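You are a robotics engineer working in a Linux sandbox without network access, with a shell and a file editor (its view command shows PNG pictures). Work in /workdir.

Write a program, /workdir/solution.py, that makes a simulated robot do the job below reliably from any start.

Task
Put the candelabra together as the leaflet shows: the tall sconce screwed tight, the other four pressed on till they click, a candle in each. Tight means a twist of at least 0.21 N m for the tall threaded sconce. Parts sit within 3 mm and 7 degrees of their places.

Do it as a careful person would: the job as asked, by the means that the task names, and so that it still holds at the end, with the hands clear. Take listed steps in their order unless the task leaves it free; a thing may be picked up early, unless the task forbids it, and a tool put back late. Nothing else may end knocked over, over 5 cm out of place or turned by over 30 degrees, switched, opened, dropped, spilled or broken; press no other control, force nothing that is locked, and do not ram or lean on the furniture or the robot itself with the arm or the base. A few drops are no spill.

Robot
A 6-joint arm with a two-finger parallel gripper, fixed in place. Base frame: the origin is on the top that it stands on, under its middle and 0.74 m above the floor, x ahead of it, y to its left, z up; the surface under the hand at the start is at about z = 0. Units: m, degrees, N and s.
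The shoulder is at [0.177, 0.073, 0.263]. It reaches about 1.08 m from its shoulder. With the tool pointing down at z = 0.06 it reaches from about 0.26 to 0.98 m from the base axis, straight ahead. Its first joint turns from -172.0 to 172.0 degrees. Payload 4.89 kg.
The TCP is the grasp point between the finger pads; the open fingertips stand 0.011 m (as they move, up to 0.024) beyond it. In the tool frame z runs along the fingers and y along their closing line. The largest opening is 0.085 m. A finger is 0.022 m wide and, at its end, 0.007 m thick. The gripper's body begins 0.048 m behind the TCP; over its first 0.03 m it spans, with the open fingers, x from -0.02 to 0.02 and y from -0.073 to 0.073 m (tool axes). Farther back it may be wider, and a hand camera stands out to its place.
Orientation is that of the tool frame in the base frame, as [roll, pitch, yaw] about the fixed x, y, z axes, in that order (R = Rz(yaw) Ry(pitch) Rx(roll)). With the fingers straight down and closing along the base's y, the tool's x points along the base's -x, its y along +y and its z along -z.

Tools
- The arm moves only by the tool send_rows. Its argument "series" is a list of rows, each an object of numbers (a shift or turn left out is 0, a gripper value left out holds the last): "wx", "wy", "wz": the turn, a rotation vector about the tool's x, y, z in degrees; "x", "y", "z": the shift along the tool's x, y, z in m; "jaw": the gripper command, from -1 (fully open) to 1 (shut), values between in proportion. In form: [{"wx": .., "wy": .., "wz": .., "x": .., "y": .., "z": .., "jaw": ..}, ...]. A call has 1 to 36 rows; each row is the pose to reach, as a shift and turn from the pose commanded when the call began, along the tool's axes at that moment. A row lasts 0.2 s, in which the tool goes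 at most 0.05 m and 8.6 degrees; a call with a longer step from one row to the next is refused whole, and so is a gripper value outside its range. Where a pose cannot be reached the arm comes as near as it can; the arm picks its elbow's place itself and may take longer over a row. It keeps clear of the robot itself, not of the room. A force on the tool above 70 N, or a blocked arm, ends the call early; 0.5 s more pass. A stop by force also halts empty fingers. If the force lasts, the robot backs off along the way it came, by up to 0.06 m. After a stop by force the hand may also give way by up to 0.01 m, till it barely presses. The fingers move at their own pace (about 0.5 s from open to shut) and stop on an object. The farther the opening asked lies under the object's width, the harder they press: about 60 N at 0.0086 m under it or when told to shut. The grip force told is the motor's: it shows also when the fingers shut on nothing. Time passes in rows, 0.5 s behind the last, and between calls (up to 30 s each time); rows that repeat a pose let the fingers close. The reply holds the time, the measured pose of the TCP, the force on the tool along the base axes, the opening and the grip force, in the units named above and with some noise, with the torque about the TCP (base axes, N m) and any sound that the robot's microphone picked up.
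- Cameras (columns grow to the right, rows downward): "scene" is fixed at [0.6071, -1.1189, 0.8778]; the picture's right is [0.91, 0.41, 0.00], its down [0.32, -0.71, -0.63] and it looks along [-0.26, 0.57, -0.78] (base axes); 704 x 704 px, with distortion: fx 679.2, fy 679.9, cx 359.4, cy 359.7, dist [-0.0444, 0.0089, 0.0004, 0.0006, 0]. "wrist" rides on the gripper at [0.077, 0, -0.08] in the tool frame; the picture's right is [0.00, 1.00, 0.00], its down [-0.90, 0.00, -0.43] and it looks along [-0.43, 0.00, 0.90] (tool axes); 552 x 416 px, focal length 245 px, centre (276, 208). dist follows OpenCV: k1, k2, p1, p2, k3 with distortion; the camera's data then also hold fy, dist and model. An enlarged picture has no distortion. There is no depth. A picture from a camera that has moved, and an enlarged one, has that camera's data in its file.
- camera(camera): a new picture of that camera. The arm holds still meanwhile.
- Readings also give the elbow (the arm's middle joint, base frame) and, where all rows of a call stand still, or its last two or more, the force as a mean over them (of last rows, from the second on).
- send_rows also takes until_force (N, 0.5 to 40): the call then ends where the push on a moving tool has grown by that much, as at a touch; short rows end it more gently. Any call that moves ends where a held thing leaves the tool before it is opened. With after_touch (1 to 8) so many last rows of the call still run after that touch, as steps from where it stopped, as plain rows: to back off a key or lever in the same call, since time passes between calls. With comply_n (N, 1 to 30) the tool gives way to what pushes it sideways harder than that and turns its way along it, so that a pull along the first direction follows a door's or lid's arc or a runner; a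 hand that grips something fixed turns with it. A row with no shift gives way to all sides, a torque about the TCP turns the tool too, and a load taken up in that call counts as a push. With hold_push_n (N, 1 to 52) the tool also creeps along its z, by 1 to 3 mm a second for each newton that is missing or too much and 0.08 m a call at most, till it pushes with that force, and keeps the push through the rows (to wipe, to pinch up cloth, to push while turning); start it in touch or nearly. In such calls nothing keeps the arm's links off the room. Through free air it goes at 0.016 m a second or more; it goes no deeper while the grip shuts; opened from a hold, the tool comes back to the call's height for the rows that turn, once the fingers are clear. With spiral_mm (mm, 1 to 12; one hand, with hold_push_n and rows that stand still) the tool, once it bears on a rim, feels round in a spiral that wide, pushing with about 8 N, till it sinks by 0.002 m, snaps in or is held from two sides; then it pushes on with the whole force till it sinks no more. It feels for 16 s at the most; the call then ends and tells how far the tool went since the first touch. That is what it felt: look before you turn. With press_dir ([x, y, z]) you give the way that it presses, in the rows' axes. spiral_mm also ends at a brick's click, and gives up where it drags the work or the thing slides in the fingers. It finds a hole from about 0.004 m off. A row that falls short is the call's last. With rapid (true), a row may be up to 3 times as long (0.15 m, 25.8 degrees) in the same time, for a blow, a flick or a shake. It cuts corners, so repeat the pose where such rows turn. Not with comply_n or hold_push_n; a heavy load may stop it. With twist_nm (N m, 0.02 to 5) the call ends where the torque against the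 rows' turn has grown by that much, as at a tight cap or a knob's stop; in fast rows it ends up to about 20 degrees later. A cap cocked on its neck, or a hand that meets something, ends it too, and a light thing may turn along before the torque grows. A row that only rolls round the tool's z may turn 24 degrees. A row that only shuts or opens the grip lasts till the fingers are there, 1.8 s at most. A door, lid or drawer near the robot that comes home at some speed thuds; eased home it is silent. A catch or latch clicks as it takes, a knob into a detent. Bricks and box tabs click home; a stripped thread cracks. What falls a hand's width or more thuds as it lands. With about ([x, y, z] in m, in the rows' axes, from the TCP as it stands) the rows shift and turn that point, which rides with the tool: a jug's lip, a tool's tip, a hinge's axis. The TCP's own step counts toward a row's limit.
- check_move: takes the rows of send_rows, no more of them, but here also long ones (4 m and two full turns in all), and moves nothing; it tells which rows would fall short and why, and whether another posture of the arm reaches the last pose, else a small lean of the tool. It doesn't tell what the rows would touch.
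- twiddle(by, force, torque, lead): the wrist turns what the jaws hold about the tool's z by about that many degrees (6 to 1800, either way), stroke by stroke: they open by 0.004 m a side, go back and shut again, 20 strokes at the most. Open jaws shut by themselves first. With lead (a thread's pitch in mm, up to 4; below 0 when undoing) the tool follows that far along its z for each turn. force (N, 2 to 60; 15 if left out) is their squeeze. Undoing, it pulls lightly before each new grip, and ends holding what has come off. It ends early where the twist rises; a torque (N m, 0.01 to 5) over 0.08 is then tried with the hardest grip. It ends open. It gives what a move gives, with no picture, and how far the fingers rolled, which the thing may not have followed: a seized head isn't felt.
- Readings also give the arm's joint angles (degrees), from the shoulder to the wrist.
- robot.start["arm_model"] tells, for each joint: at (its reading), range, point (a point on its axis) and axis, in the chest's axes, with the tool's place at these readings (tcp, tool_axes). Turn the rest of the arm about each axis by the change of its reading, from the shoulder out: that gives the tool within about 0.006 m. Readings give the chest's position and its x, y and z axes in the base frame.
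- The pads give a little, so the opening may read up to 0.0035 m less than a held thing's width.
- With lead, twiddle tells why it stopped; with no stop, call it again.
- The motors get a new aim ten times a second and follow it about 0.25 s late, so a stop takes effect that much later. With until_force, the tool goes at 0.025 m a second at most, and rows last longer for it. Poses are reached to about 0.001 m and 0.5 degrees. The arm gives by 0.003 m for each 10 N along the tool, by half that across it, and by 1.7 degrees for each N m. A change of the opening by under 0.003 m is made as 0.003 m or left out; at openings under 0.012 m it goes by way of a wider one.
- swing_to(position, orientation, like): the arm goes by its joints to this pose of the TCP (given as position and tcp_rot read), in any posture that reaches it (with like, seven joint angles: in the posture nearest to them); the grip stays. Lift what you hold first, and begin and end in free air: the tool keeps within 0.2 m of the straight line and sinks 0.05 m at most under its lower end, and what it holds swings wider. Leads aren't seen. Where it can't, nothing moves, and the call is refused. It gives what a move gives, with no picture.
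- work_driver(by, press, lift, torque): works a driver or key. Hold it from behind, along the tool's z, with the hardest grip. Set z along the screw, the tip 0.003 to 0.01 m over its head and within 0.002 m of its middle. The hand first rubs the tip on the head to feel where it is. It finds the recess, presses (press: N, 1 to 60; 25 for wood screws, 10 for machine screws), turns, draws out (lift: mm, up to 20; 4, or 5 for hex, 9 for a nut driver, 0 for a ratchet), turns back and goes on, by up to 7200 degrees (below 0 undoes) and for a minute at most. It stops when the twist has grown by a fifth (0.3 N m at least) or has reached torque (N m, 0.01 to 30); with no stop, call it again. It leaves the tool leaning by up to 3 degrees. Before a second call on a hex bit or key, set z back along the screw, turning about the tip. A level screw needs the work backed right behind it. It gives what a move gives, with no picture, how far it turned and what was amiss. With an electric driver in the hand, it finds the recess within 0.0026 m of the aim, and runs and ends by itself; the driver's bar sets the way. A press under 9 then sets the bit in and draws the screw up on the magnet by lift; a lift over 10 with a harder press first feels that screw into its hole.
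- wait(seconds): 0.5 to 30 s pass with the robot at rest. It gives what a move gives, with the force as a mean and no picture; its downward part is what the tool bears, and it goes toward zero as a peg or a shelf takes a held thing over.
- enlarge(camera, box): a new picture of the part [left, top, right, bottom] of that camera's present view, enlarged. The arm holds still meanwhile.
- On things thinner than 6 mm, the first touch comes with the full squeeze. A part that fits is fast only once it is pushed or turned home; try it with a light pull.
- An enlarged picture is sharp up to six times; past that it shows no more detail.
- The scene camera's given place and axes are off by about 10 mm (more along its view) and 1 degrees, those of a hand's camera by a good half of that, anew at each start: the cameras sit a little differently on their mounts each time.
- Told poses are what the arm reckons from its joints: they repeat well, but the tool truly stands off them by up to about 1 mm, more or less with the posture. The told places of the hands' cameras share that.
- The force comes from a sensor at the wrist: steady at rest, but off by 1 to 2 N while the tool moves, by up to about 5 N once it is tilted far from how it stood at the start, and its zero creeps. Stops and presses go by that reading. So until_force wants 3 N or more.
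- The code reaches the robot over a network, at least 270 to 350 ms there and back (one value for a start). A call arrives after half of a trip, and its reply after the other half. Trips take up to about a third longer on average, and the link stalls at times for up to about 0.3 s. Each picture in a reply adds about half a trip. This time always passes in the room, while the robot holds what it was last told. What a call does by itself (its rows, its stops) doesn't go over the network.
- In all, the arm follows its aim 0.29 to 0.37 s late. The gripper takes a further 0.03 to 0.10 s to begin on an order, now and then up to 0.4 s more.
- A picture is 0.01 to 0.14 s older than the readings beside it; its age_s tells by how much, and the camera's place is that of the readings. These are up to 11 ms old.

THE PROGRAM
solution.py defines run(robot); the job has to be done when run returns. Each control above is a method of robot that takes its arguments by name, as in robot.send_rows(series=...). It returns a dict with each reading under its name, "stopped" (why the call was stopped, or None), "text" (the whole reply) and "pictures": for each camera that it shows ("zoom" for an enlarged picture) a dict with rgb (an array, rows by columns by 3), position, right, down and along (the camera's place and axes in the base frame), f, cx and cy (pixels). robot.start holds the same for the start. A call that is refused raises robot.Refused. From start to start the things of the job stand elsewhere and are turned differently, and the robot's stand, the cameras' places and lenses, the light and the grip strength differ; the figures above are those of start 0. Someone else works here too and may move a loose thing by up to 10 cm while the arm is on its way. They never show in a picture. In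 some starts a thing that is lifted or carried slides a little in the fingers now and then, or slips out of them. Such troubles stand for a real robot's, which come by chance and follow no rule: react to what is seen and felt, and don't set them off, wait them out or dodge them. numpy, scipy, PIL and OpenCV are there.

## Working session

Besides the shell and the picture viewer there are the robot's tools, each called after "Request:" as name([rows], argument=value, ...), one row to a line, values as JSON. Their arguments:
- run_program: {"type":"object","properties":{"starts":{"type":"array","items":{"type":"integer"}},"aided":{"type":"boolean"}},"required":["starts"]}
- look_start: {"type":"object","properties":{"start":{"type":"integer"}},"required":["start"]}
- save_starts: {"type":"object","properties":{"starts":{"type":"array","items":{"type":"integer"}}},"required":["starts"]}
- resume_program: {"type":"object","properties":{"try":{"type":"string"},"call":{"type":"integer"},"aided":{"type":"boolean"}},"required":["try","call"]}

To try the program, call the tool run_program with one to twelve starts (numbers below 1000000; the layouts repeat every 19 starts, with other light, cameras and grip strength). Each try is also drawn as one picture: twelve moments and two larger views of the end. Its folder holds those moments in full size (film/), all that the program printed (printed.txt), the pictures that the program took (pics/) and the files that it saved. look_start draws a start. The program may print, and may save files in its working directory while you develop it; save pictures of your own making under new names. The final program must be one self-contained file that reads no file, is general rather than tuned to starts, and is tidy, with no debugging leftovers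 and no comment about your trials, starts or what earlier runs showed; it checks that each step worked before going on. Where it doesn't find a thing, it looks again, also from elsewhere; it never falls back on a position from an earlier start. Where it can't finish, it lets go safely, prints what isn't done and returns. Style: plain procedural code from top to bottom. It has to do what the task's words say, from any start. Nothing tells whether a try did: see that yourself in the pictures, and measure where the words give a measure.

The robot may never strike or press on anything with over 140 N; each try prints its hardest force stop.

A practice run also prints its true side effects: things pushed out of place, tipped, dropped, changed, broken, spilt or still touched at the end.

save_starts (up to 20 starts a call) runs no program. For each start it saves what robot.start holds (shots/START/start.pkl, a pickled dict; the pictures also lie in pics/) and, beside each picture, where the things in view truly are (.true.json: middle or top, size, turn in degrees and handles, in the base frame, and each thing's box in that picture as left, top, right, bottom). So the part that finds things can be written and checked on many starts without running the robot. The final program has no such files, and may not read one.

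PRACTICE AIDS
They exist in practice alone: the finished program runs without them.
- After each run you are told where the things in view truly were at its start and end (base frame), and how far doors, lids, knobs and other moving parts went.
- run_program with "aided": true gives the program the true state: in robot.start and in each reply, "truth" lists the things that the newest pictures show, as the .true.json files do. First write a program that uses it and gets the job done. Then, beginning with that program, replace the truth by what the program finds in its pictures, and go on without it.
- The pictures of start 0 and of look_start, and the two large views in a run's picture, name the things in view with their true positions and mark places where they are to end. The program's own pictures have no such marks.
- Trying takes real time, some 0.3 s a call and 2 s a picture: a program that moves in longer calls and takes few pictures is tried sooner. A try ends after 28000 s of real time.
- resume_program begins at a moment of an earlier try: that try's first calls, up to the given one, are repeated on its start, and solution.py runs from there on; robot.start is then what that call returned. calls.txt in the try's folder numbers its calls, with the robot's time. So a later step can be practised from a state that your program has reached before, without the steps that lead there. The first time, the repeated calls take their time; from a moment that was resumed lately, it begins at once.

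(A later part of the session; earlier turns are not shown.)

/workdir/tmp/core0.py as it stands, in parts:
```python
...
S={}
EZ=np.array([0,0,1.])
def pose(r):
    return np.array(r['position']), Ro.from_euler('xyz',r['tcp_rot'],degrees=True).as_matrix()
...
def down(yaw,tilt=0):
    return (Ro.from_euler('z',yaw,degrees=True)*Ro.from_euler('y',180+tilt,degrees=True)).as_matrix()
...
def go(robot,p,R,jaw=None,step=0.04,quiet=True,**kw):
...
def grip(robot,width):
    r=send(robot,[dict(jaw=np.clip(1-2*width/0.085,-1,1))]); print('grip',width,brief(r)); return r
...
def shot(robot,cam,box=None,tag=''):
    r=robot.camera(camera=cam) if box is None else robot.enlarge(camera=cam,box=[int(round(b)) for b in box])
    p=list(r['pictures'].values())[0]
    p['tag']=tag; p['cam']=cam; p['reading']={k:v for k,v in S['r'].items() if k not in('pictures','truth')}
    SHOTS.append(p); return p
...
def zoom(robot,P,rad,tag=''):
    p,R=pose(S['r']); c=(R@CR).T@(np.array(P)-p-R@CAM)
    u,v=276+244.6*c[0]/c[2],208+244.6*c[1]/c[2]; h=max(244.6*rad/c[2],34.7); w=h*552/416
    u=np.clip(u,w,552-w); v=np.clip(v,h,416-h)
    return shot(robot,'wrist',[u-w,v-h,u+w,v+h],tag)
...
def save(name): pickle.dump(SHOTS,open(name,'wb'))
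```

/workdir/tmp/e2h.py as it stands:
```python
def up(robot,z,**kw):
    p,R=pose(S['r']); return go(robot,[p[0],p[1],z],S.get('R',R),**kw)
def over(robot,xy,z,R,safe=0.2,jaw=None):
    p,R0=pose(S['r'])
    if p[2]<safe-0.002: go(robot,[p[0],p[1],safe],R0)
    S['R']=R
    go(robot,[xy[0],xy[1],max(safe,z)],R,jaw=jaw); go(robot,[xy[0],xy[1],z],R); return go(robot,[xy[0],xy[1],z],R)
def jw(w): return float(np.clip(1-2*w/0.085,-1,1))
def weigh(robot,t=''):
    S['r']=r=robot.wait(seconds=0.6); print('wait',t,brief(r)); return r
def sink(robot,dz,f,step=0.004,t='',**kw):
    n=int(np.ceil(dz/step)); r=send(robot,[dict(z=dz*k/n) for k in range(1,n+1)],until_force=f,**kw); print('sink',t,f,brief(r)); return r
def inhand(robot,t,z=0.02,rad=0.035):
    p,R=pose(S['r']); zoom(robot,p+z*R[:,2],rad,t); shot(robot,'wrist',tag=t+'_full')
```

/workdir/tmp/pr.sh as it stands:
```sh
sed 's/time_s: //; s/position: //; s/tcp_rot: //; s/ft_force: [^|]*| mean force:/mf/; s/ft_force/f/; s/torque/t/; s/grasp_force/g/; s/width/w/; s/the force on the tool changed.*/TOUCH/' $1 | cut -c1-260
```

Request:
resume_program(try="006_start9", call=138)

```text
start 9: the program ran to its end; ended at 281 s after 47 calls; force stops 0; side effects: none; picture: runs/009_start9/film.png
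truly, at the start (base frame, m): iron candelabra foot middle [0.393, -0.571, 0.069], turned -115.0 degrees; long cross arm middle [0.215, -0.77, 0.018], turned 90.0 degrees; short red candle middle [0.38, -0.335, 0.068], turned 90.0 degrees; short red candle middle [0.38, -0.275, 0.068], turned 90.0 degrees; short cross arm middle [0.22, -0.315, 0.018], turned 90.0 degrees; short red candle middle [0.38, -0.215, 0.068], turned 90.0 degrees; short red candle middle [0.315, -0.305, 0.068], turned 90.0 degrees; oak spacer bead middle [0.327, -0.729, 0.025], turned 11.0 degrees; short red candle middle [0.315, -0.245, 0.068], turned 90.0 degrees; drip sconce middle [0.305, -0.835, 0.026], turned 90.0 degrees; drip sconce middle [0.435, -0.865, 0.017], turned 141.0 degrees; drip sconce middle [0.38, -0.795, 0.026], turned 90.0 degrees; drip sconce middle [0.451, -0.748, 0.017], turned 119.0 degrees; tall threaded sconce middle [0.237, -0.182, 0.024], turned 42.0 degrees
truly, at the end (base frame, m): iron candelabra foot middle [0.315, -0.53, 0.069], turned -90.0 degrees; long cross arm middle [0.315, -0.53, 0.074], turned 90.0 degrees; short red candle middle [0.385, -0.33, 0.069], turned 100.0 degrees; short red candle middle [0.38, -0.275, 0.068], turned 90.0 degrees; short cross arm middle [0.314, -0.531, 0.116], turned 180.0 degrees; short red candle middle [0.38, -0.215, 0.068], turned 90.0 degrees; short red candle middle [0.315, -0.305, 0.068], turned 90.0 degrees; oak spacer bead middle [0.314, -0.531, 0.091], turned 11.0 degrees; short red candle middle [0.315, -0.245, 0.068], turned 90.0 degrees; drip sconce middle [0.305, -0.835, 0.026], turned 90.0 degrees; drip sconce middle [0.435, -0.865, 0.017], turned 141.0 degrees; drip sconce middle [0.38, -0.795,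 0.026], turned 90.0 degrees; drip sconce middle [0.451, -0.748, 0.017], turned 119.0 degrees; tall threaded sconce middle [0.239, -0.184, 0.024], turned -35.0 degrees; blue felt board middle [0.295, -0.55, 0.018], turned 90.0 degrees
can: row 1 (row 1: the arm would meet the robot's body; short by 0.039 m and 0.0 degrees)
grip 0 time_s: 216.5 | position: [0.24, -0.1841, 0.1155] | tcp_rot: [179.9, 0.3, 54.8] | ft_force: [-0.3, 0.0, 0.3] | mean force: [-0.23, 0.0, 0.25] | torque: [-0.01, -0.05, 0.01] | width: 0.0 | grasp_force: 37.3
wait tall time_s: 219.8 | position: [0.2403, -0.1841, 0.1998] | tcp_rot: [179.8, -0.2, 54.8] | ft_force: [-0.3, -0.3, -1.0] | mean force: [-0.43, -0.15, -0.95] | torque: [0.03, -0.05, 0.01] | width: 0.0 | grasp_force: 37.0
sink  4 time_s: 230.0 | position: [0.5006, -0.3505, 0.0247] | tcp_rot: [-179.7, -0.2, -0.3] | ft_force: [-0.5, 0.0, 0.7] | torque: [0.0, -0.07, 0.02] | width: 0.0 | grasp_force: 36.8 | stopped in row 10: the force on the tool changed by as much as was asked; the commanded pose now lies on the row's line, as far along as the tool got
grip 0.045 time_s: 231.6 | position: [0.5006, -0.3503, 0.0252] | tcp_rot: [-179.7, -0.2, -0.3] | ft_force: [-0.4, -0.1, -0.3] | mean force: [-0.38, 0.02, 0.19] | torque: [0.01, -0.06, 0.0] | width: 0.0452 | grasp_force: 0.0
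go [ 0.49   -0.35    0.0288] time_s: 247.7 | position: [0.4891, -0.3515, 0.0305] | tcp_rot: [179.8, 34.9, -179.4] | ft_force: [-1.0, -3.0, 2.0] | torque: [0.2, 0.06, 0.36] | width: 0.0452 | grasp_force: 0.1 | stopped in row 4: the force on the tool changed by as much as was asked; the commanded pose now lies on the row's line, as far along as the tool got
grip 0 time_s: 249.1 | position: [0.4894, -0.3513, 0.0309] | tcp_rot: [179.7, 35.2, -179.6] | ft_force: [-0.9, -5.3, 1.6] | mean force: [-1.17, -4.7, 1.56] | torque: [0.32, 0.04, 0.62] | width: 0.0 | grasp_force: 36.4
wait tall time_s: 252.3 | position: [0.5193, -0.3493, 0.1082] | tcp_rot: [-179.6, 35.4, 179.5] | ft_force: [-1.1, -0.2, -0.4] | mean force: [-1.08, -0.29, -0.6] | torque: [0.02, -0.17, 0.06] | width: 0.0 | grasp_force: 35.8
go [ 0.5143 -0.35    0.021 ] time_s: 265.5 | position: [0.5147, -0.3497, 0.0235] | tcp_rot: [179.8, -54.9, -180.0] | ft_force: [0.6, 0.2, 0.8] | torque: [-0.03, 0.07, 0.0] | width: 0.0 | grasp_force: 36.2 | stopped in row 13: the force on the tool changed by as much as was asked; the commanded pose now lies on the row's line, as far along as the tool got
[ 0.51433516 -0.35        0.03103759]
grip 0.05 time_s: 267.1 | position: [0.5148, -0.3497, 0.0236] | tcp_rot: [179.8, -54.9, -180.0] | ft_force: [0.7, 0.2, 0.1] | mean force: [0.8, 0.23, 0.33] | torque: [-0.03, 0.05, 0.0] | width: 0.0504 | grasp_force: 0.0
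```

```bash
cd /workdir; bash tmp/pr.sh runs/009_start9/printed.txt | sed -n 3,6p; head -2 runs/009_start9/printed.txt | cut -c1-1500; python3 - <<'E'
from PIL import Image
im=Image.open('runs/009_start9/film.png'); print(im.size)
E
ls runs/009_start9/film
```

```text
go [ 0.2395 -0.1842  0.08  ] 211.9 | [0.24, -0.184, 0.1154] | [179.9, 0.2, 54.8] | f: [-0.4, -0.1, 0.2] | t: [0.0, -0.06, 0.02] | w: 0.0455 | g: 0.1 | out of reach, approached as far as the arm can: row 4 (row 4: the arm would meet the robot's body; short by 0
go [ 0.2395 -0.1842  0.08  ] 213.1 | [0.24, -0.1841, 0.1155] | [179.9, 0.3, 54.8] | f: [0.0, 0.1, 0.2] | t: [-0.02, -0.02, 0.01] | w: 0.0455 | g: 0.1 | out of reach, approached as far as the arm can: row 1 (row 1: the arm would meet the robot's body; short by 
go [ 0.24   -0.1841  0.038 ] 214.9 | [0.24, -0.1841, 0.1155] | [179.9, 0.3, 54.8] | f: [0.0, -0.1, 0.2] | t: [0.0, -0.01, 0.01] | w: 0.0455 | g: 0.1 | out of reach, approached as far as the arm can: row 1 (row 1: the arm would meet the robot's body; short by 0
grip 0 216.5 | [0.24, -0.1841, 0.1155] | [179.9, 0.3, 54.8] | mf [-0.23, 0.0, 0.25] | t: [-0.01, -0.05, 0.01] | w: 0.0 | g: 37.3
{'stopped': None, 'text': 'would fall short: row 4, 5 (row 4: joint 3 at its end (1 is at the shoulder); short by 0.218 m and 0.0 degrees; no clear posture reaches the last pose from here)', 'would fall short': 'row 4, 5 (row 4: joint 3 at its end (1 is at the shoulder); short by 0.218 m and 0.0 degrees; no clear posture reaches the last pose from here)', 'pictures': {}}
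{'stopped': None, 'text': 'every row is in reach', 'every row is in reach': '', 'pictures': {}}
(1280, 1000)
00_201s.png
01_212s.png
02_212s.png
03_224s.png
04_239s.png
05_239s.png
06_252s.png
07_252s.png
08_262s.png
09_276s.png
10_276s.png
11_281s.png
```

View /workdir/runs/009_start9/film.png

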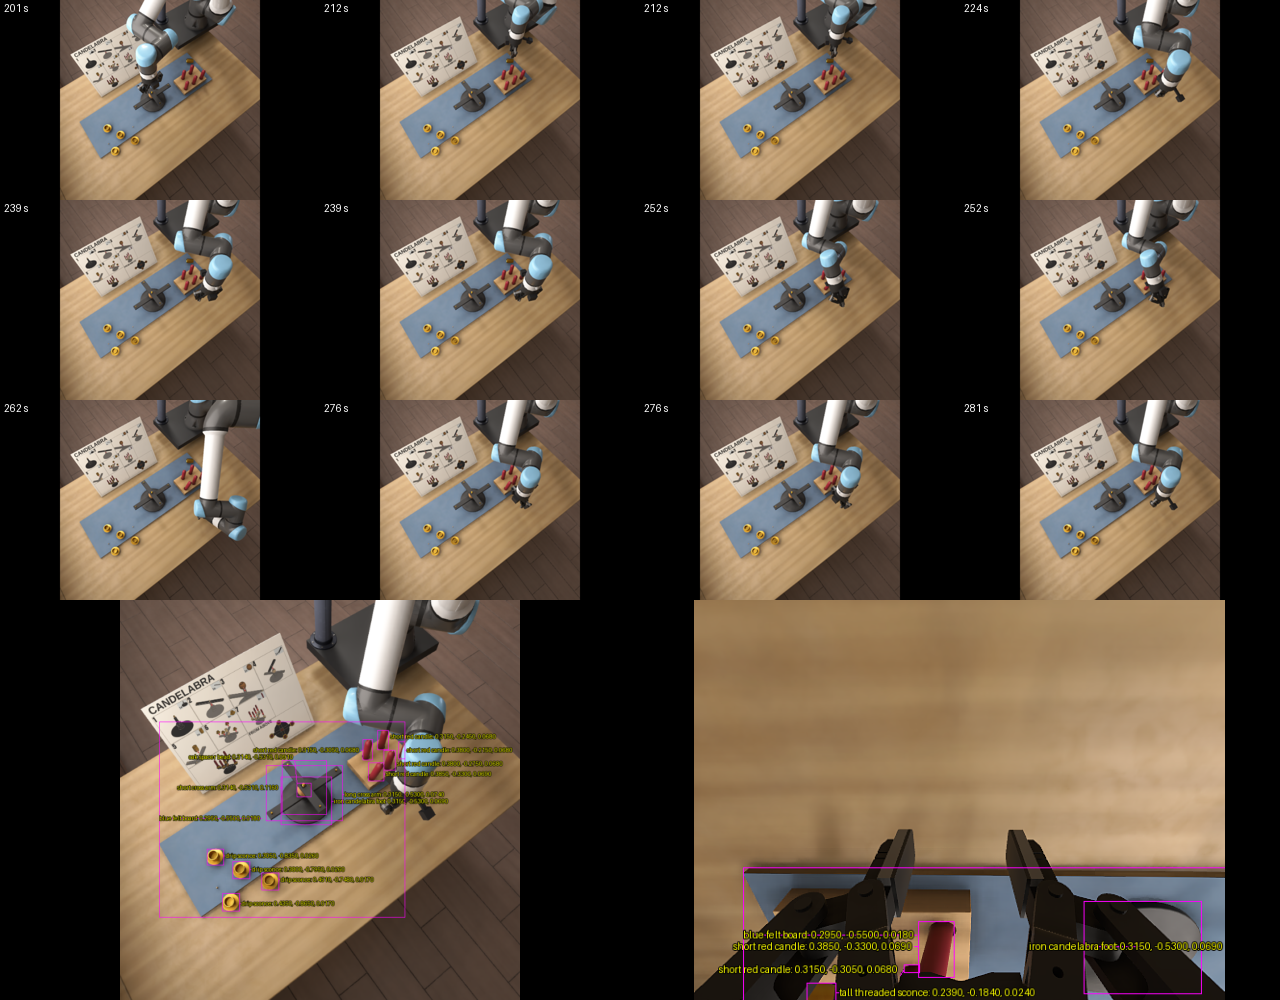

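```bash
cd /workdir; python3 - <<'E'
import pickle,numpy as np
for st,pts in [(0,[(219,172),(344,202),(411,120),(305,92),(244,163)]),(9,[(328,77),(417,161),(358,72)]),(11,[(489,146),(536,274),(520,152)])]:
    p=pickle.load(open(f'shots/{st}/start.pkl','rb'))['pictures']['scene']
    for u,v in pts:
        d=p['along']+p['right']*(u-p['cx'])/p['f']*1.008+p['down']*(v-p['cy'])/p['f']*1.008
        print(st,(p['position']+d*(0.1-p['position'][2])/d[2]).round(3),end=' ')
    print()
E
cat > tmp/e4.py <<'E'
def chk(robot,p,R):
    p0,R0=pose(S['r']); rows=[]
    for q in ([p[0],p[1],0.25],p):
        d=R0.T@(np.array(q)-p0); w=Ro.from_matrix(R0.T@R).as_rotvec(degrees=True)
        rows.append({k:float(v) for k,v in zip(['x','y','z','wx','wy','wz'],[*d,*w])})
    return robot.check_move(series=rows)['text']
def run(robot):
    S['r']=robot.wait(seconds=0.5)
    up(robot,0.25); go(robot,[0.42,-0.36,0.35],down(0))
    for r in [0.27,0.285,0.30,0.315]:
        print(r,chk(robot,[0.06+r*0.7,-r*0.714,0.035],down(0))[:220])
    j=list(S['r']['joint angles']); print(j)
    like=[j[0],j[1]+15,0,j[3]-15,j[4]-180,-90,(j[6]+360)%360-180]
    t0=S['r']['time_s']
    S['r']=r=robot.swing_to(position=[0.36,-0.3,0.3],orientation=[180,0,180],like=like); print(r['text'],r['time_s']-t0)
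    shot(robot,'scene',tag='flip')
    for P in ([0.2395,-0.1842,0.035],[0.213,-0.165,0.035],[0.19,-0.165,0.035]):
        for yaw in (55,10,-35,-80,-125): print(P,yaw,chk(robot,P,down(yaw))[:150])
E
cat tmp/core0.py tmp/e2h.py tmp/e4.py > solution.py
```

```text
0 [-0.093 -0.233  0.1  ] 0 [ 0.165 -0.216  0.1  ] 0 [0.176 0.089 0.1  ] 0 [-0.078  0.096  0.1  ] 0 [-0.064 -0.188  0.1  ] 
9 [-0.074 -0.231  0.1  ] 9 [ 0.17  -0.216  0.1  ] 9 [-0.05  -0.179  0.1  ] 
11 [-0.092 -0.202  0.1  ] 11 [ 0.171 -0.205  0.1  ] 11 [-0.066 -0.152  0.1  ] 
```

Request:
resume_program(try="006_start9", call=138)

```text
start 9: the program ran to its end; ended at 216 s after 24 calls; force stops 0; side effects: none; picture: runs/010_start9/film.png
truly, at the start (base frame, m): iron candelabra foot middle [0.393, -0.571, 0.069], turned -115.0 degrees; long cross arm middle [0.215, -0.77, 0.018], turned 90.0 degrees; short red candle middle [0.38, -0.335, 0.068], turned 90.0 degrees; short red candle middle [0.38, -0.275, 0.068], turned 90.0 degrees; short cross arm middle [0.22, -0.315, 0.018], turned 90.0 degrees; short red candle middle [0.38, -0.215, 0.068], turned 90.0 degrees; short red candle middle [0.315, -0.305, 0.068], turned 90.0 degrees; oak spacer bead middle [0.327, -0.729, 0.025], turned 11.0 degrees; short red candle middle [0.315, -0.245, 0.068], turned 90.0 degrees; drip sconce middle [0.305, -0.835, 0.026], turned 90.0 degrees; drip sconce middle [0.435, -0.865, 0.017], turned 141.0 degrees; drip sconce middle [0.38, -0.795, 0.026], turned 90.0 degrees; drip sconce middle [0.451, -0.748, 0.017], turned 119.0 degrees; tall threaded sconce middle [0.237, -0.182, 0.024], turned 42.0 degrees
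truly, at the end (base frame, m): iron candelabra foot middle [0.315, -0.53, 0.069], turned -90.0 degrees; long cross arm middle [0.315, -0.53, 0.074], turned 90.0 degrees; short red candle middle [0.38, -0.335, 0.068], turned 90.0 degrees; short red candle middle [0.38, -0.275, 0.068], turned 90.0 degrees; short cross arm middle [0.314, -0.531, 0.116], turned 180.0 degrees; short red candle middle [0.38, -0.215, 0.068], turned 90.0 degrees; short red candle middle [0.315, -0.305, 0.068], turned 90.0 degrees; oak spacer bead middle [0.314, -0.531, 0.091], turned 11.0 degrees; short red candle middle [0.315, -0.245, 0.068], turned 90.0 degrees; drip sconce middle [0.305, -0.835, 0.026], turned 90.0 degrees; drip sconce middle [0.435, -0.865, 0.017], turned 141.0 degrees; drip sconce middle [0.38, -0.795, 0.026], turned 90.0 degrees; drip sconce middle [0.451, -0.748, 0.017], turned 119.0 degrees; tall threaded sconce middle [0.239, -0.184, 0.024], turned -35.0 degrees; blue felt board middle [0.295, -0.55, 0.018], turned 90.0 degrees
om her
[0.2395, -0.1842, 0.035] 10 would fall short: row 2 (row 2: the arm would meet the robot's body; short by 0.079 m and 0.0 degrees; no clear posture reaches the last pose from her
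[0.2395, -0.1842, 0.035] -35 would fall short: row 2 (row 2: the arm would meet the robot's body; short by 0.079 m and 0.0 degrees; no clear posture reaches the last pose from her
[0.2395, -0.1842, 0.035] -80 would fall short: row 2 (row 2: the arm would meet the robot's body; short by 0.079 m and 0.0 degrees; no clear posture reaches the last pose from her
[0.2395, -0.1842, 0.035] -125 would fall short: row 2 (row 2: the arm would meet the robot's body; short by 0.079 m and 0.0 degrees; no clear posture reaches the last pose from her
[0.213, -0.165, 0.035] 55 would fall short: row 2 (row 2: the arm would meet the robot's body; short by 0.116 m and 0.0 degrees; another posture of the arm reaches the last pos
[0.213, -0.165, 0.035] 10 would fall short: row 2 (row 2: the arm would meet the robot's body; short by 0.116 m and 0.0 degrees; another posture of the arm reaches the last pos
[0.213, -0.165, 0.035] -35 would fall short: row 2 (row 2: the arm would meet the robot's body; short by 0.116 m and 0.0 degrees; another posture of the arm reaches the last pos
[0.213, -0.165, 0.035] -80 would fall short: row 2 (row 2: the arm would meet the robot's body; short by 0.146 m and 0.0 degrees; no clear posture reaches the last pose from her
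[0.213, -0.165, 0.035] -125 would fall short: row 2 (row 2: the arm would meet the robot's body; short by 0.116 m and 0.0 degrees; another posture of the arm reaches the last pos
[0.19, -0.165, 0.035] 55 would fall short: row 2 (row 2: the arm would meet the robot's body; short by 0.128 m and 0.0 degrees; no clear posture reaches the last pose from her
[0.19, -0.165, 0.035] 10 would fall short: row 2 (row 2: the arm would meet the robot's body; short by 0.128 m and 0.0 degrees; another posture of the arm reaches the last pos
[0.19, -0.165, 0.035] -35 would fall short: row 2 (row 2: the arm would meet the robot's body; short by 0.128 m and 0.0 degrees; no clear posture reaches the last pose from her
[0.19, -0.165, 0.035] -80 would fall short: row 2 (row 2: the arm would meet the robot's body; short by 0.187 m and 0.0 degrees; no clear posture reaches the last pose from her
[0.19, -0.165, 0.035] -125 would fall short: row 2 (row 2: the arm would meet the robot's body; short by 0.142 m and 0.0 degrees; no clear posture reaches the last pose from her
```

```bash
cd /workdir; head -22 runs/010_start9/printed.txt | cut -c1-230
```

```text
0.27 would fall short: row 2 (row 2: the arm would meet the robot's body; short by 0.048 m and 0.0 degrees; no clear posture reaches the last pose from here; it does with the tool turned by [-15.0, 0.0, 0.0] degrees about the
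0.285 every row is in reach
0.3 every row is in reach
0.315 every row is in reach
[-60.0, 1.6, 0.0, 102.7, 104.4, 90.3, -60.0]
time_s: 210.3
position: [0.3595, -0.2998, 0.2998]
tcp_rot: [-179.7, 0.0, 180.0]
ft_force: [-0.1, -0.4, 0.2]
torque: [0.07, -0.01, 0.01]
width: 0.0504
grasp_force: 0.1
joint angles: [-63.4, -8.7, 0.0, 119.8, 111.4, 90.2, -63.4]
elbow: [0.0379, 0.06, 0.683]
chest position: [0.0001, -0.0001, 0.2631]
chest axes: [[1.0, 0.0, 0.0], [0.0, 1.0, 0.0], [0.0, 0.0, 1.0]] 3.0
[0.2395, -0.1842, 0.035] 55 would fall short: row 2 (row 2: the arm would meet the robot's body; short by 0.079 m and 0.0 degrees; no clear posture reaches the last pose from her
[0.2395, -0.1842, 0.035] 10 would fall short: row 2 (row 2: the arm would meet the robot's body; short by 0.079 m and 0.0 degrees; no clear posture reaches the last pose from her
[0.2395, -0.1842, 0.035] -35 would fall short: row 2 (row 2: the arm would meet the robot's body; short by 0.079 m and 0.0 degrees; no clear posture reaches the last pose from her
[0.2395, -0.1842, 0.035] -80 would fall short: row 2 (row 2: the arm would meet the robot's body; short by 0.079 m and 0.0 degrees; no clear posture reaches the last pose from her
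[0.2395, -0.1842, 0.035] -125 would fall short: row 2 (row 2: the arm would meet the robot's body; short by 0.079 m and 0.0 degrees; no clear posture reaches the last pose from her
[0.213, -0.165, 0.035] 55 would fall short: row 2 (row 2: the arm would meet the robot's body; short by 0.116 m and 0.0 degrees; another posture of the arm reaches the last pos
```

```bash
cd /workdir; cat >> tmp/core0.py <<'E'
def joints(p,R,side):
    W=p-0.242*R[:,2]-np.array([0.06,0,0.263])
    j1=np.arctan2(W[1],W[0])-np.arcsin(0.1333/np.hypot(W[0],W[1]))
    u=np.array([np.cos(j1),np.sin(j1),0]); n=np.cross(EZ,u); a=side*np.cross(n,R[:,2]); a/=np.linalg.norm(a)
    c=W+0.1*a; x,z=c@u,c[2]; d=np.hypot(x,z); L1,L2=0.425,0.3922
    q4=np.arccos((d*d-L1*L1-L2*L2)/(2*L1*L2)); q2=np.arctan2(x,z)-np.arctan2(L2*np.sin(q4),L1+L2*np.cos(q4))
    q5=q2+q4-np.arctan2(a[2],-a@u); q5=(q5+1.3)%(2*np.pi)-1.3
    return np.degrees([j1,q2,0,q4,q5,side*np.arccos(n@R[:,2]),np.arctan2(np.cross(a,R[:,0])@R[:,2],a@R[:,0])])
def fk(q):
    q=np.radians(q); r=lambda ax,a:Ro.from_rotvec(np.array(ax)*a).as_matrix()
    A=r([0,0,1],q[0]); B=A@r([0,1,0],q[1]); C=B@r([0,1,0],q[3]); D=C@r([0,-1,0],q[4])
    E=D@r([-1,0,0],q[5]-np.pi/2); R=E@r([0,0,-1],q[6])@np.diag([-1,1,-1.])
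    W=np.array([0.06,0,0.263])+0.425*B[:,2]+0.3922*C[:,2]+0.1333*A[:,1]+0.1*D[:,0]
    return W+0.242*R[:,2],R
def ik(p,R):
    q=joints(p,R,np.sign(S['r']['joint angles'][5])); return 0.5,q[6]
def swing(robot,p,R,side,n=3):
    q0=np.array(S['r']['joint angles']); q1=joints(np.array(p),R,side); print('swing',q0,q1.round(1))
    for a in np.arange(1,n+1)/n:
        q=q0+(q1-q0)*a; P,Q=fk(q)
        S['r']=r=robot.swing_to(position=P.tolist(),orientation=Ro.from_matrix(Q).as_euler('xyz',degrees=True).tolist(),like=q.tolist())
        print(q.round(1),P.round(3),r['joint angles'],r['position'],r['time_s'])
E
cat > tmp/e4.py <<'E'
def chk(robot,p,R):
    p0,R0=pose(S['r']); rows=[]
    for q in ([p[0],p[1],0.15],p):
        d=R0.T@(np.array(q)-p0); w=Ro.from_matrix(R0.T@R).as_rotvec(degrees=True)
        rows.append({k:float(v) for k,v in zip(['x','y','z','wx','wy','wz'],[*d,*w])})
    return robot.check_move(series=rows)['text']
def run(robot):
    S['r']=robot.wait(seconds=0.5)
    up(robot,0.25); go(robot,[0.3,-0.3,0.22],down(135)); shot(robot,'wrist',tag='plate'); 
    go(robot,[0.27,-0.22,0.2],down(90)); shot(robot,'wrist',tag='plate'); go(robot,[0.27,-0.25,0.2],down(0)); shot(robot,'wrist',tag='plate')
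    go(robot,[0.34,-0.26,0.25],down(0))
    swing(robot,[0.27,-0.2,0.2],down(54.9-180),-1)
    shot(robot,'scene',tag='flip')
    for P in ([0.2395,-0.1842,0.035],[0.213,-0.165,0.035]):
        for yaw in (-80,-125,-180,-210): print(P,yaw,chk(robot,P,down(yaw))[:150])
    C=np.array([0.2395,-0.1842,0.0237]); yaw=54.9-180
    over(robot,C,0.15,down(yaw),jaw=jw(0.04),safe=0.2); zoom(robot,C,0.035,'tall'); up(robot,0.038,until_force=6,quiet=False); grip(robot,0); up(robot,0.2); weigh(robot,'tall'); inhand(robot,'tall')
    swing(robot,[0.34,-0.26,0.25],down(0),1)
    save('s4.pkl')
E
cat tmp/core0.py tmp/e2h.py tmp/e4.py > solution.py; cd tmp; python3 -c "
from core0 import *
p,R=fk([-58.26, 14.86, 0.0, 98.47, 113.34, 89.99, -58.32]); print(p,R.round(3),joints(p,R,1))
q0=joints(np.array([0.34,-0.26,0.25]),down(0),1); q1=joints(np.array([0.27,-0.2,0.2]),down(54.9-180),-1); print(q0,q1)
for a in np.linspace(0,1,7): print(fk(q0+(q1-q0)*a)[0].round(3))
"
```

```text
[ 0.47282098 -0.41390076  0.27648195] [[-1.    -0.001  0.   ]
 [-0.001  1.    -0.   ]
 [-0.    -0.    -1.   ]] [-58.26  14.86   0.    98.47 113.34  89.99 -58.32]
[-63.29663206 -11.75874112   0.         130.24867644 118.48993531
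  90.         -63.29663206] [ -70.96767762    6.72358032    0.          121.5763726   -51.70004708
  -90.         -125.86767762]
[ 0.34 -0.26  0.25]
[ 0.4   -0.123  0.255]
[ 0.47  -0.076  0.332]
[ 0.526 -0.139  0.372]
[ 0.519 -0.227  0.316]
[ 0.423 -0.249  0.221]
[ 0.27 -0.2   0.2 ]
```

```bash
cd /workdir; ls; ls tmp runs; cat tmp/core0.py; echo ------; cat tmp/e2h.py; echo ------; cat tmp/e4.py
```

```text
pics
runs
shots
solution.py
src
start0
tmp
runs:
002_start1
003_start9
004_start9
005_start9
006_start9
007_start9
008_start9
009_start9
010_start9

tmp:
core0.py
e1.py
e2.py
e2h.py
e3.py
e4.py
g.png
g2.png
geo.py
geo1.pkl
geo2.pkl
geo2.py
geofit.py
gr.py
grid.py
m0.png
m1.png
m2.png
m3.png
m4.png
mont.py
pr.sh
vis0.py
import numpy as np, pickle, time
from scipy.spatial.transform import Rotation as Ro
S={}
EZ=np.array([0,0,1.])
def pose(r):
    return np.array(r['position']), Ro.from_euler('xyz',r['tcp_rot'],degrees=True).as_matrix()
def Rz(a): return Ro.from_euler('z',a,degrees=True).as_matrix()
def down(yaw,tilt=0):
    return (Ro.from_euler('z',yaw,degrees=True)*Ro.from_euler('y',180+tilt,degrees=True)).as_matrix()
def ik(p,R):
    W=p-0.242*R[:,2]-np.array([0.06,0,0.263])
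    j1=np.arctan2(W[1],W[0])-np.arcsin(0.1333/np.hypot(W[0],W[1]))
    n=np.array([-np.sin(j1),np.cos(j1),0]); a=np.cross(n,R[:,2]); a/=np.linalg.norm(a)
    c=W+0.1*a-0.1333*n
    j6=np.degrees(np.arctan2(np.cross(a,R[:,0])@R[:,2],a@R[:,0]))
    return np.linalg.norm(c),j6
def brief(r):
    t=r['text'].split('\n')
    return ' | '.join(x for x in t if not x.startswith(('chest','elbow','joint')))
def send(robot,rows,**kw):
    S['r']=r=robot.send_rows(series=[{k:float(v) for k,v in row.items()} for row in rows],**kw)
    return r
def go(robot,p,R,jaw=None,step=0.04,quiet=True,**kw):
    p=np.array(p,float)
    p0,R0=pose(S['r'])
    best=None
    w=Ro.from_matrix(R@R0.T).as_quat(); psi0=np.degrees(2*np.arctan2(w[2],w[3])); psi0=(psi0+180)%360-180
    for psi in [psi0,psi0-360*np.sign(psi0)]:
        w=Ro.from_matrix(R0.T@Rz(-psi)@R).as_rotvec()
        n=int(max(np.linalg.norm(p-p0)/step,(abs(psi)+np.degrees(np.linalg.norm(w)))/8))+1
        path=[(p0+(p-p0)*a,Rz(psi*a)@R0@Ro.from_rotvec(w*a).as_matrix()) for a in np.arange(0,n+1)/n]
        j=np.array([ik(*q)[1] for q in path])
        if np.abs(np.diff(j)).max()<90 and np.abs(j[1:]).max()<174: break
    else: print('NO PATH',p,j.round())
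    if ik(p,R)[0]>0.815: print('FAR',p,ik(p,R))
    for k in range(0,n,20):
        pb,Rb=path[k]; rows=[]
        for q,Q in path[k+1:k+21]:
            d=Rb.T@(q-pb); w=Ro.from_matrix(Rb.T@Q).as_rotvec(degrees=True)
            rows.append(dict(x=d[0],y=d[1],z=d[2],wx=w[0],wy=w[1],wz=w[2]))
            if jaw is not None: rows[-1]['jaw']=jaw
        if not kw: rows.append(rows[-1])
        r=send(robot,rows,**kw)
    if not quiet or r['stopped'] or 'reach' in r['text']: print('go',np.round(p,4),brief(r))
    return r
def grip(robot,width):
    r=send(robot,[dict(jaw=np.clip(1-2*width/0.085,-1,1))]); print('grip',width,brief(r)); return r
SHOTS=[]
def shot(robot,cam,box=None,tag=''):
    r=robot.camera(camera=cam) if box is None else robot.enlarge(camera=cam,box=[int(round(b)) for b in box])
    p=list(r['pictures'].values())[0]
    p['tag']=tag; p['cam']=cam; p['reading']={k:v for k,v in S['r'].items() if k not in('pictures','truth')}
    SHOTS.append(p); return p
CAM=np.array([0.077,0,-0.0795]); CR=np.array([[0,-0.9027,-0.4302],[1,0,0],[0,-0.4302,0.9027]])
def zoom(robot,P,rad,tag=''):
    p,R=pose(S['r']); c=(R@CR).T@(np.array(P)-p-R@CAM)
    u,v=276+244.6*c[0]/c[2],208+244.6*c[1]/c[2]; h=max(244.6*rad/c[2],34.7); w=h*552/416
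    u=np.clip(u,w,552-w); v=np.clip(v,h,416-h)
    return shot(robot,'wrist',[u-w,v-h,u+w,v+h],tag)
def zoom_scene(robot,P,rad,tag=''):
    s=S['scene']=S.get('scene') or robot.camera(camera='scene')['pictures']['scene']; d=np.array(P)-s['position']; z=d@s['along']
    u,v=s['cx']+s['f']*(d@s['right'])/z,s['cy']+s['f']*(d@s['down'])/z; h=max(s['f']*rad/z,58.7)
    u=np.clip(u,h,704-h); v=np.clip(v,h,704-h)
    return shot(robot,'scene',[u-h,v-h,u+h,v+h],tag)
def save(name): pickle.dump(SHOTS,open(name,'wb'))
def joints(p,R,side):
    W=p-0.242*R[:,2]-np.array([0.06,0,0.263])
    j1=np.arctan2(W[1],W[0])-np.arcsin(0.1333/np.hypot(W[0],W[1]))
    u=np.array([np.cos(j1),np.sin(j1),0]); n=np.cross(EZ,u); a=side*np.cross(n,R[:,2]); a/=np.linalg.norm(a)
    c=W+0.1*a; x,z=c@u,c[2]; d=np.hypot(x,z); L1,L2=0.425,0.3922
    q4=np.arccos((d*d-L1*L1-L2*L2)/(2*L1*L2)); q2=np.arctan2(x,z)-np.arctan2(L2*np.sin(q4),L1+L2*np.cos(q4))
    q5=q2+q4-np.arctan2(a[2],-a@u); q5=(q5+1.3)%(2*np.pi)-1.3
    return np.degrees([j1,q2,0,q4,q5,side*np.arccos(n@R[:,2]),np.arctan2(np.cross(a,R[:,0])@R[:,2],a@R[:,0])])
def fk(q):
    q=np.radians(q); r=lambda ax,a:Ro.from_rotvec(np.array(ax)*a).as_matrix()
    A=r([0,0,1],q[0]); B=A@r([0,1,0],q[1]); C=B@r([0,1,0],q[3]); D=C@r([0,-1,0],q[4])
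    E=D@r([-1,0,0],q[5]-np.pi/2); R=E@r([0,0,-1],q[6])@np.diag([-1,1,-1.])
    W=np.array([0.06,0,0.263])+0.425*B[:,2]+0.3922*C[:,2]+0.1333*A[:,1]+0.1*D[:,0]
    return W+0.242*R[:,2],R
def ik(p,R):
    q=joints(p,R,np.sign(S['r']['joint angles'][5])); return 0.5,q[6]
def swing(robot,p,R,side,n=3):
    q0=np.array(S['r']['joint angles']); q1=joints(np.array(p),R,side); print('swing',q0,q1.round(1))
    for a in np.arange(1,n+1)/n:
        q=q0+(q1-q0)*a; P,Q=fk(q)
        S['r']=r=robot.swing_to(position=P.tolist(),orientation=Ro.from_matrix(Q).as_euler('xyz',degrees=True).tolist(),like=q.tolist())
        print(q.round(1),P.round(3),r['joint angles'],r['position'],r['time_s'])
------
def up(robot,z,**kw):
    p,R=pose(S['r']); return go(robot,[p[0],p[1],z],S.get('R',R),**kw)
def over(robot,xy,z,R,safe=0.2,jaw=None):
    p,R0=pose(S['r'])
    if p[2]<safe-0.002: go(robot,[p[0],p[1],safe],R0)
    S['R']=R
    go(robot,[xy[0],xy[1],max(safe,z)],R,jaw=jaw); go(robot,[xy[0],xy[1],z],R); return go(robot,[xy[0],xy[1],z],R)
def jw(w): return float(np.clip(1-2*w/0.085,-1,1))
def weigh(robot,t=''):
    S['r']=r=robot.wait(seconds=0.6); print('wait',t,brief(r)); return r
def sink(robot,dz,f,step=0.004,t='',**kw):
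    n=int(np.ceil(dz/step)); r=send(robot,[dict(z=dz*k/n) for k in range(1,n+1)],until_force=f,**kw); print('sink',t,f,brief(r)); return r
def inhand(robot,t,z=0.02,rad=0.035):
    p,R=pose(S['r']); zoom(robot,p+z*R[:,2],rad,t); shot(robot,'wrist',tag=t+'_full')
------
def chk(robot,p,R):
    p0,R0=pose(S['r']); rows=[]
    for q in ([p[0],p[1],0.15],p):
        d=R0.T@(np.array(q)-p0); w=Ro.from_matrix(R0.T@R).as_rotvec(degrees=True)
        rows.append({k:float(v) for k,v in zip(['x','y','z','wx','wy','wz'],[*d,*w])})
    return robot.check_move(series=rows)['text']
def run(robot):
    S['r']=robot.wait(seconds=0.5)
    up(robot,0.25); go(robot,[0.3,-0.3,0.22],down(135)); shot(robot,'wrist',tag='plate'); 
    go(robot,[0.27,-0.22,0.2],down(90)); shot(robot,'wrist',tag='plate'); go(robot,[0.27,-0.25,0.2],down(0)); shot(robot,'wrist',tag='plate')
    go(robot,[0.34,-0.26,0.25],down(0))
    swing(robot,[0.27,-0.2,0.2],down(54.9-180),-1)
    shot(robot,'scene',tag='flip')
    for P in ([0.2395,-0.1842,0.035],[0.213,-0.165,0.035]):
        for yaw in (-80,-125,-180,-210): print(P,yaw,chk(robot,P,down(yaw))[:150])
    C=np.array([0.2395,-0.1842,0.0237]); yaw=54.9-180
    over(robot,C,0.15,down(yaw),jaw=jw(0.04),safe=0.2); zoom(robot,C,0.035,'tall'); up(robot,0.038,until_force=6,quiet=False); grip(robot,0); up(robot,0.2); weigh(robot,'tall'); inhand(robot,'tall')
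    swing(robot,[0.34,-0.26,0.25],down(0),1)
    save('s4.pkl')
```

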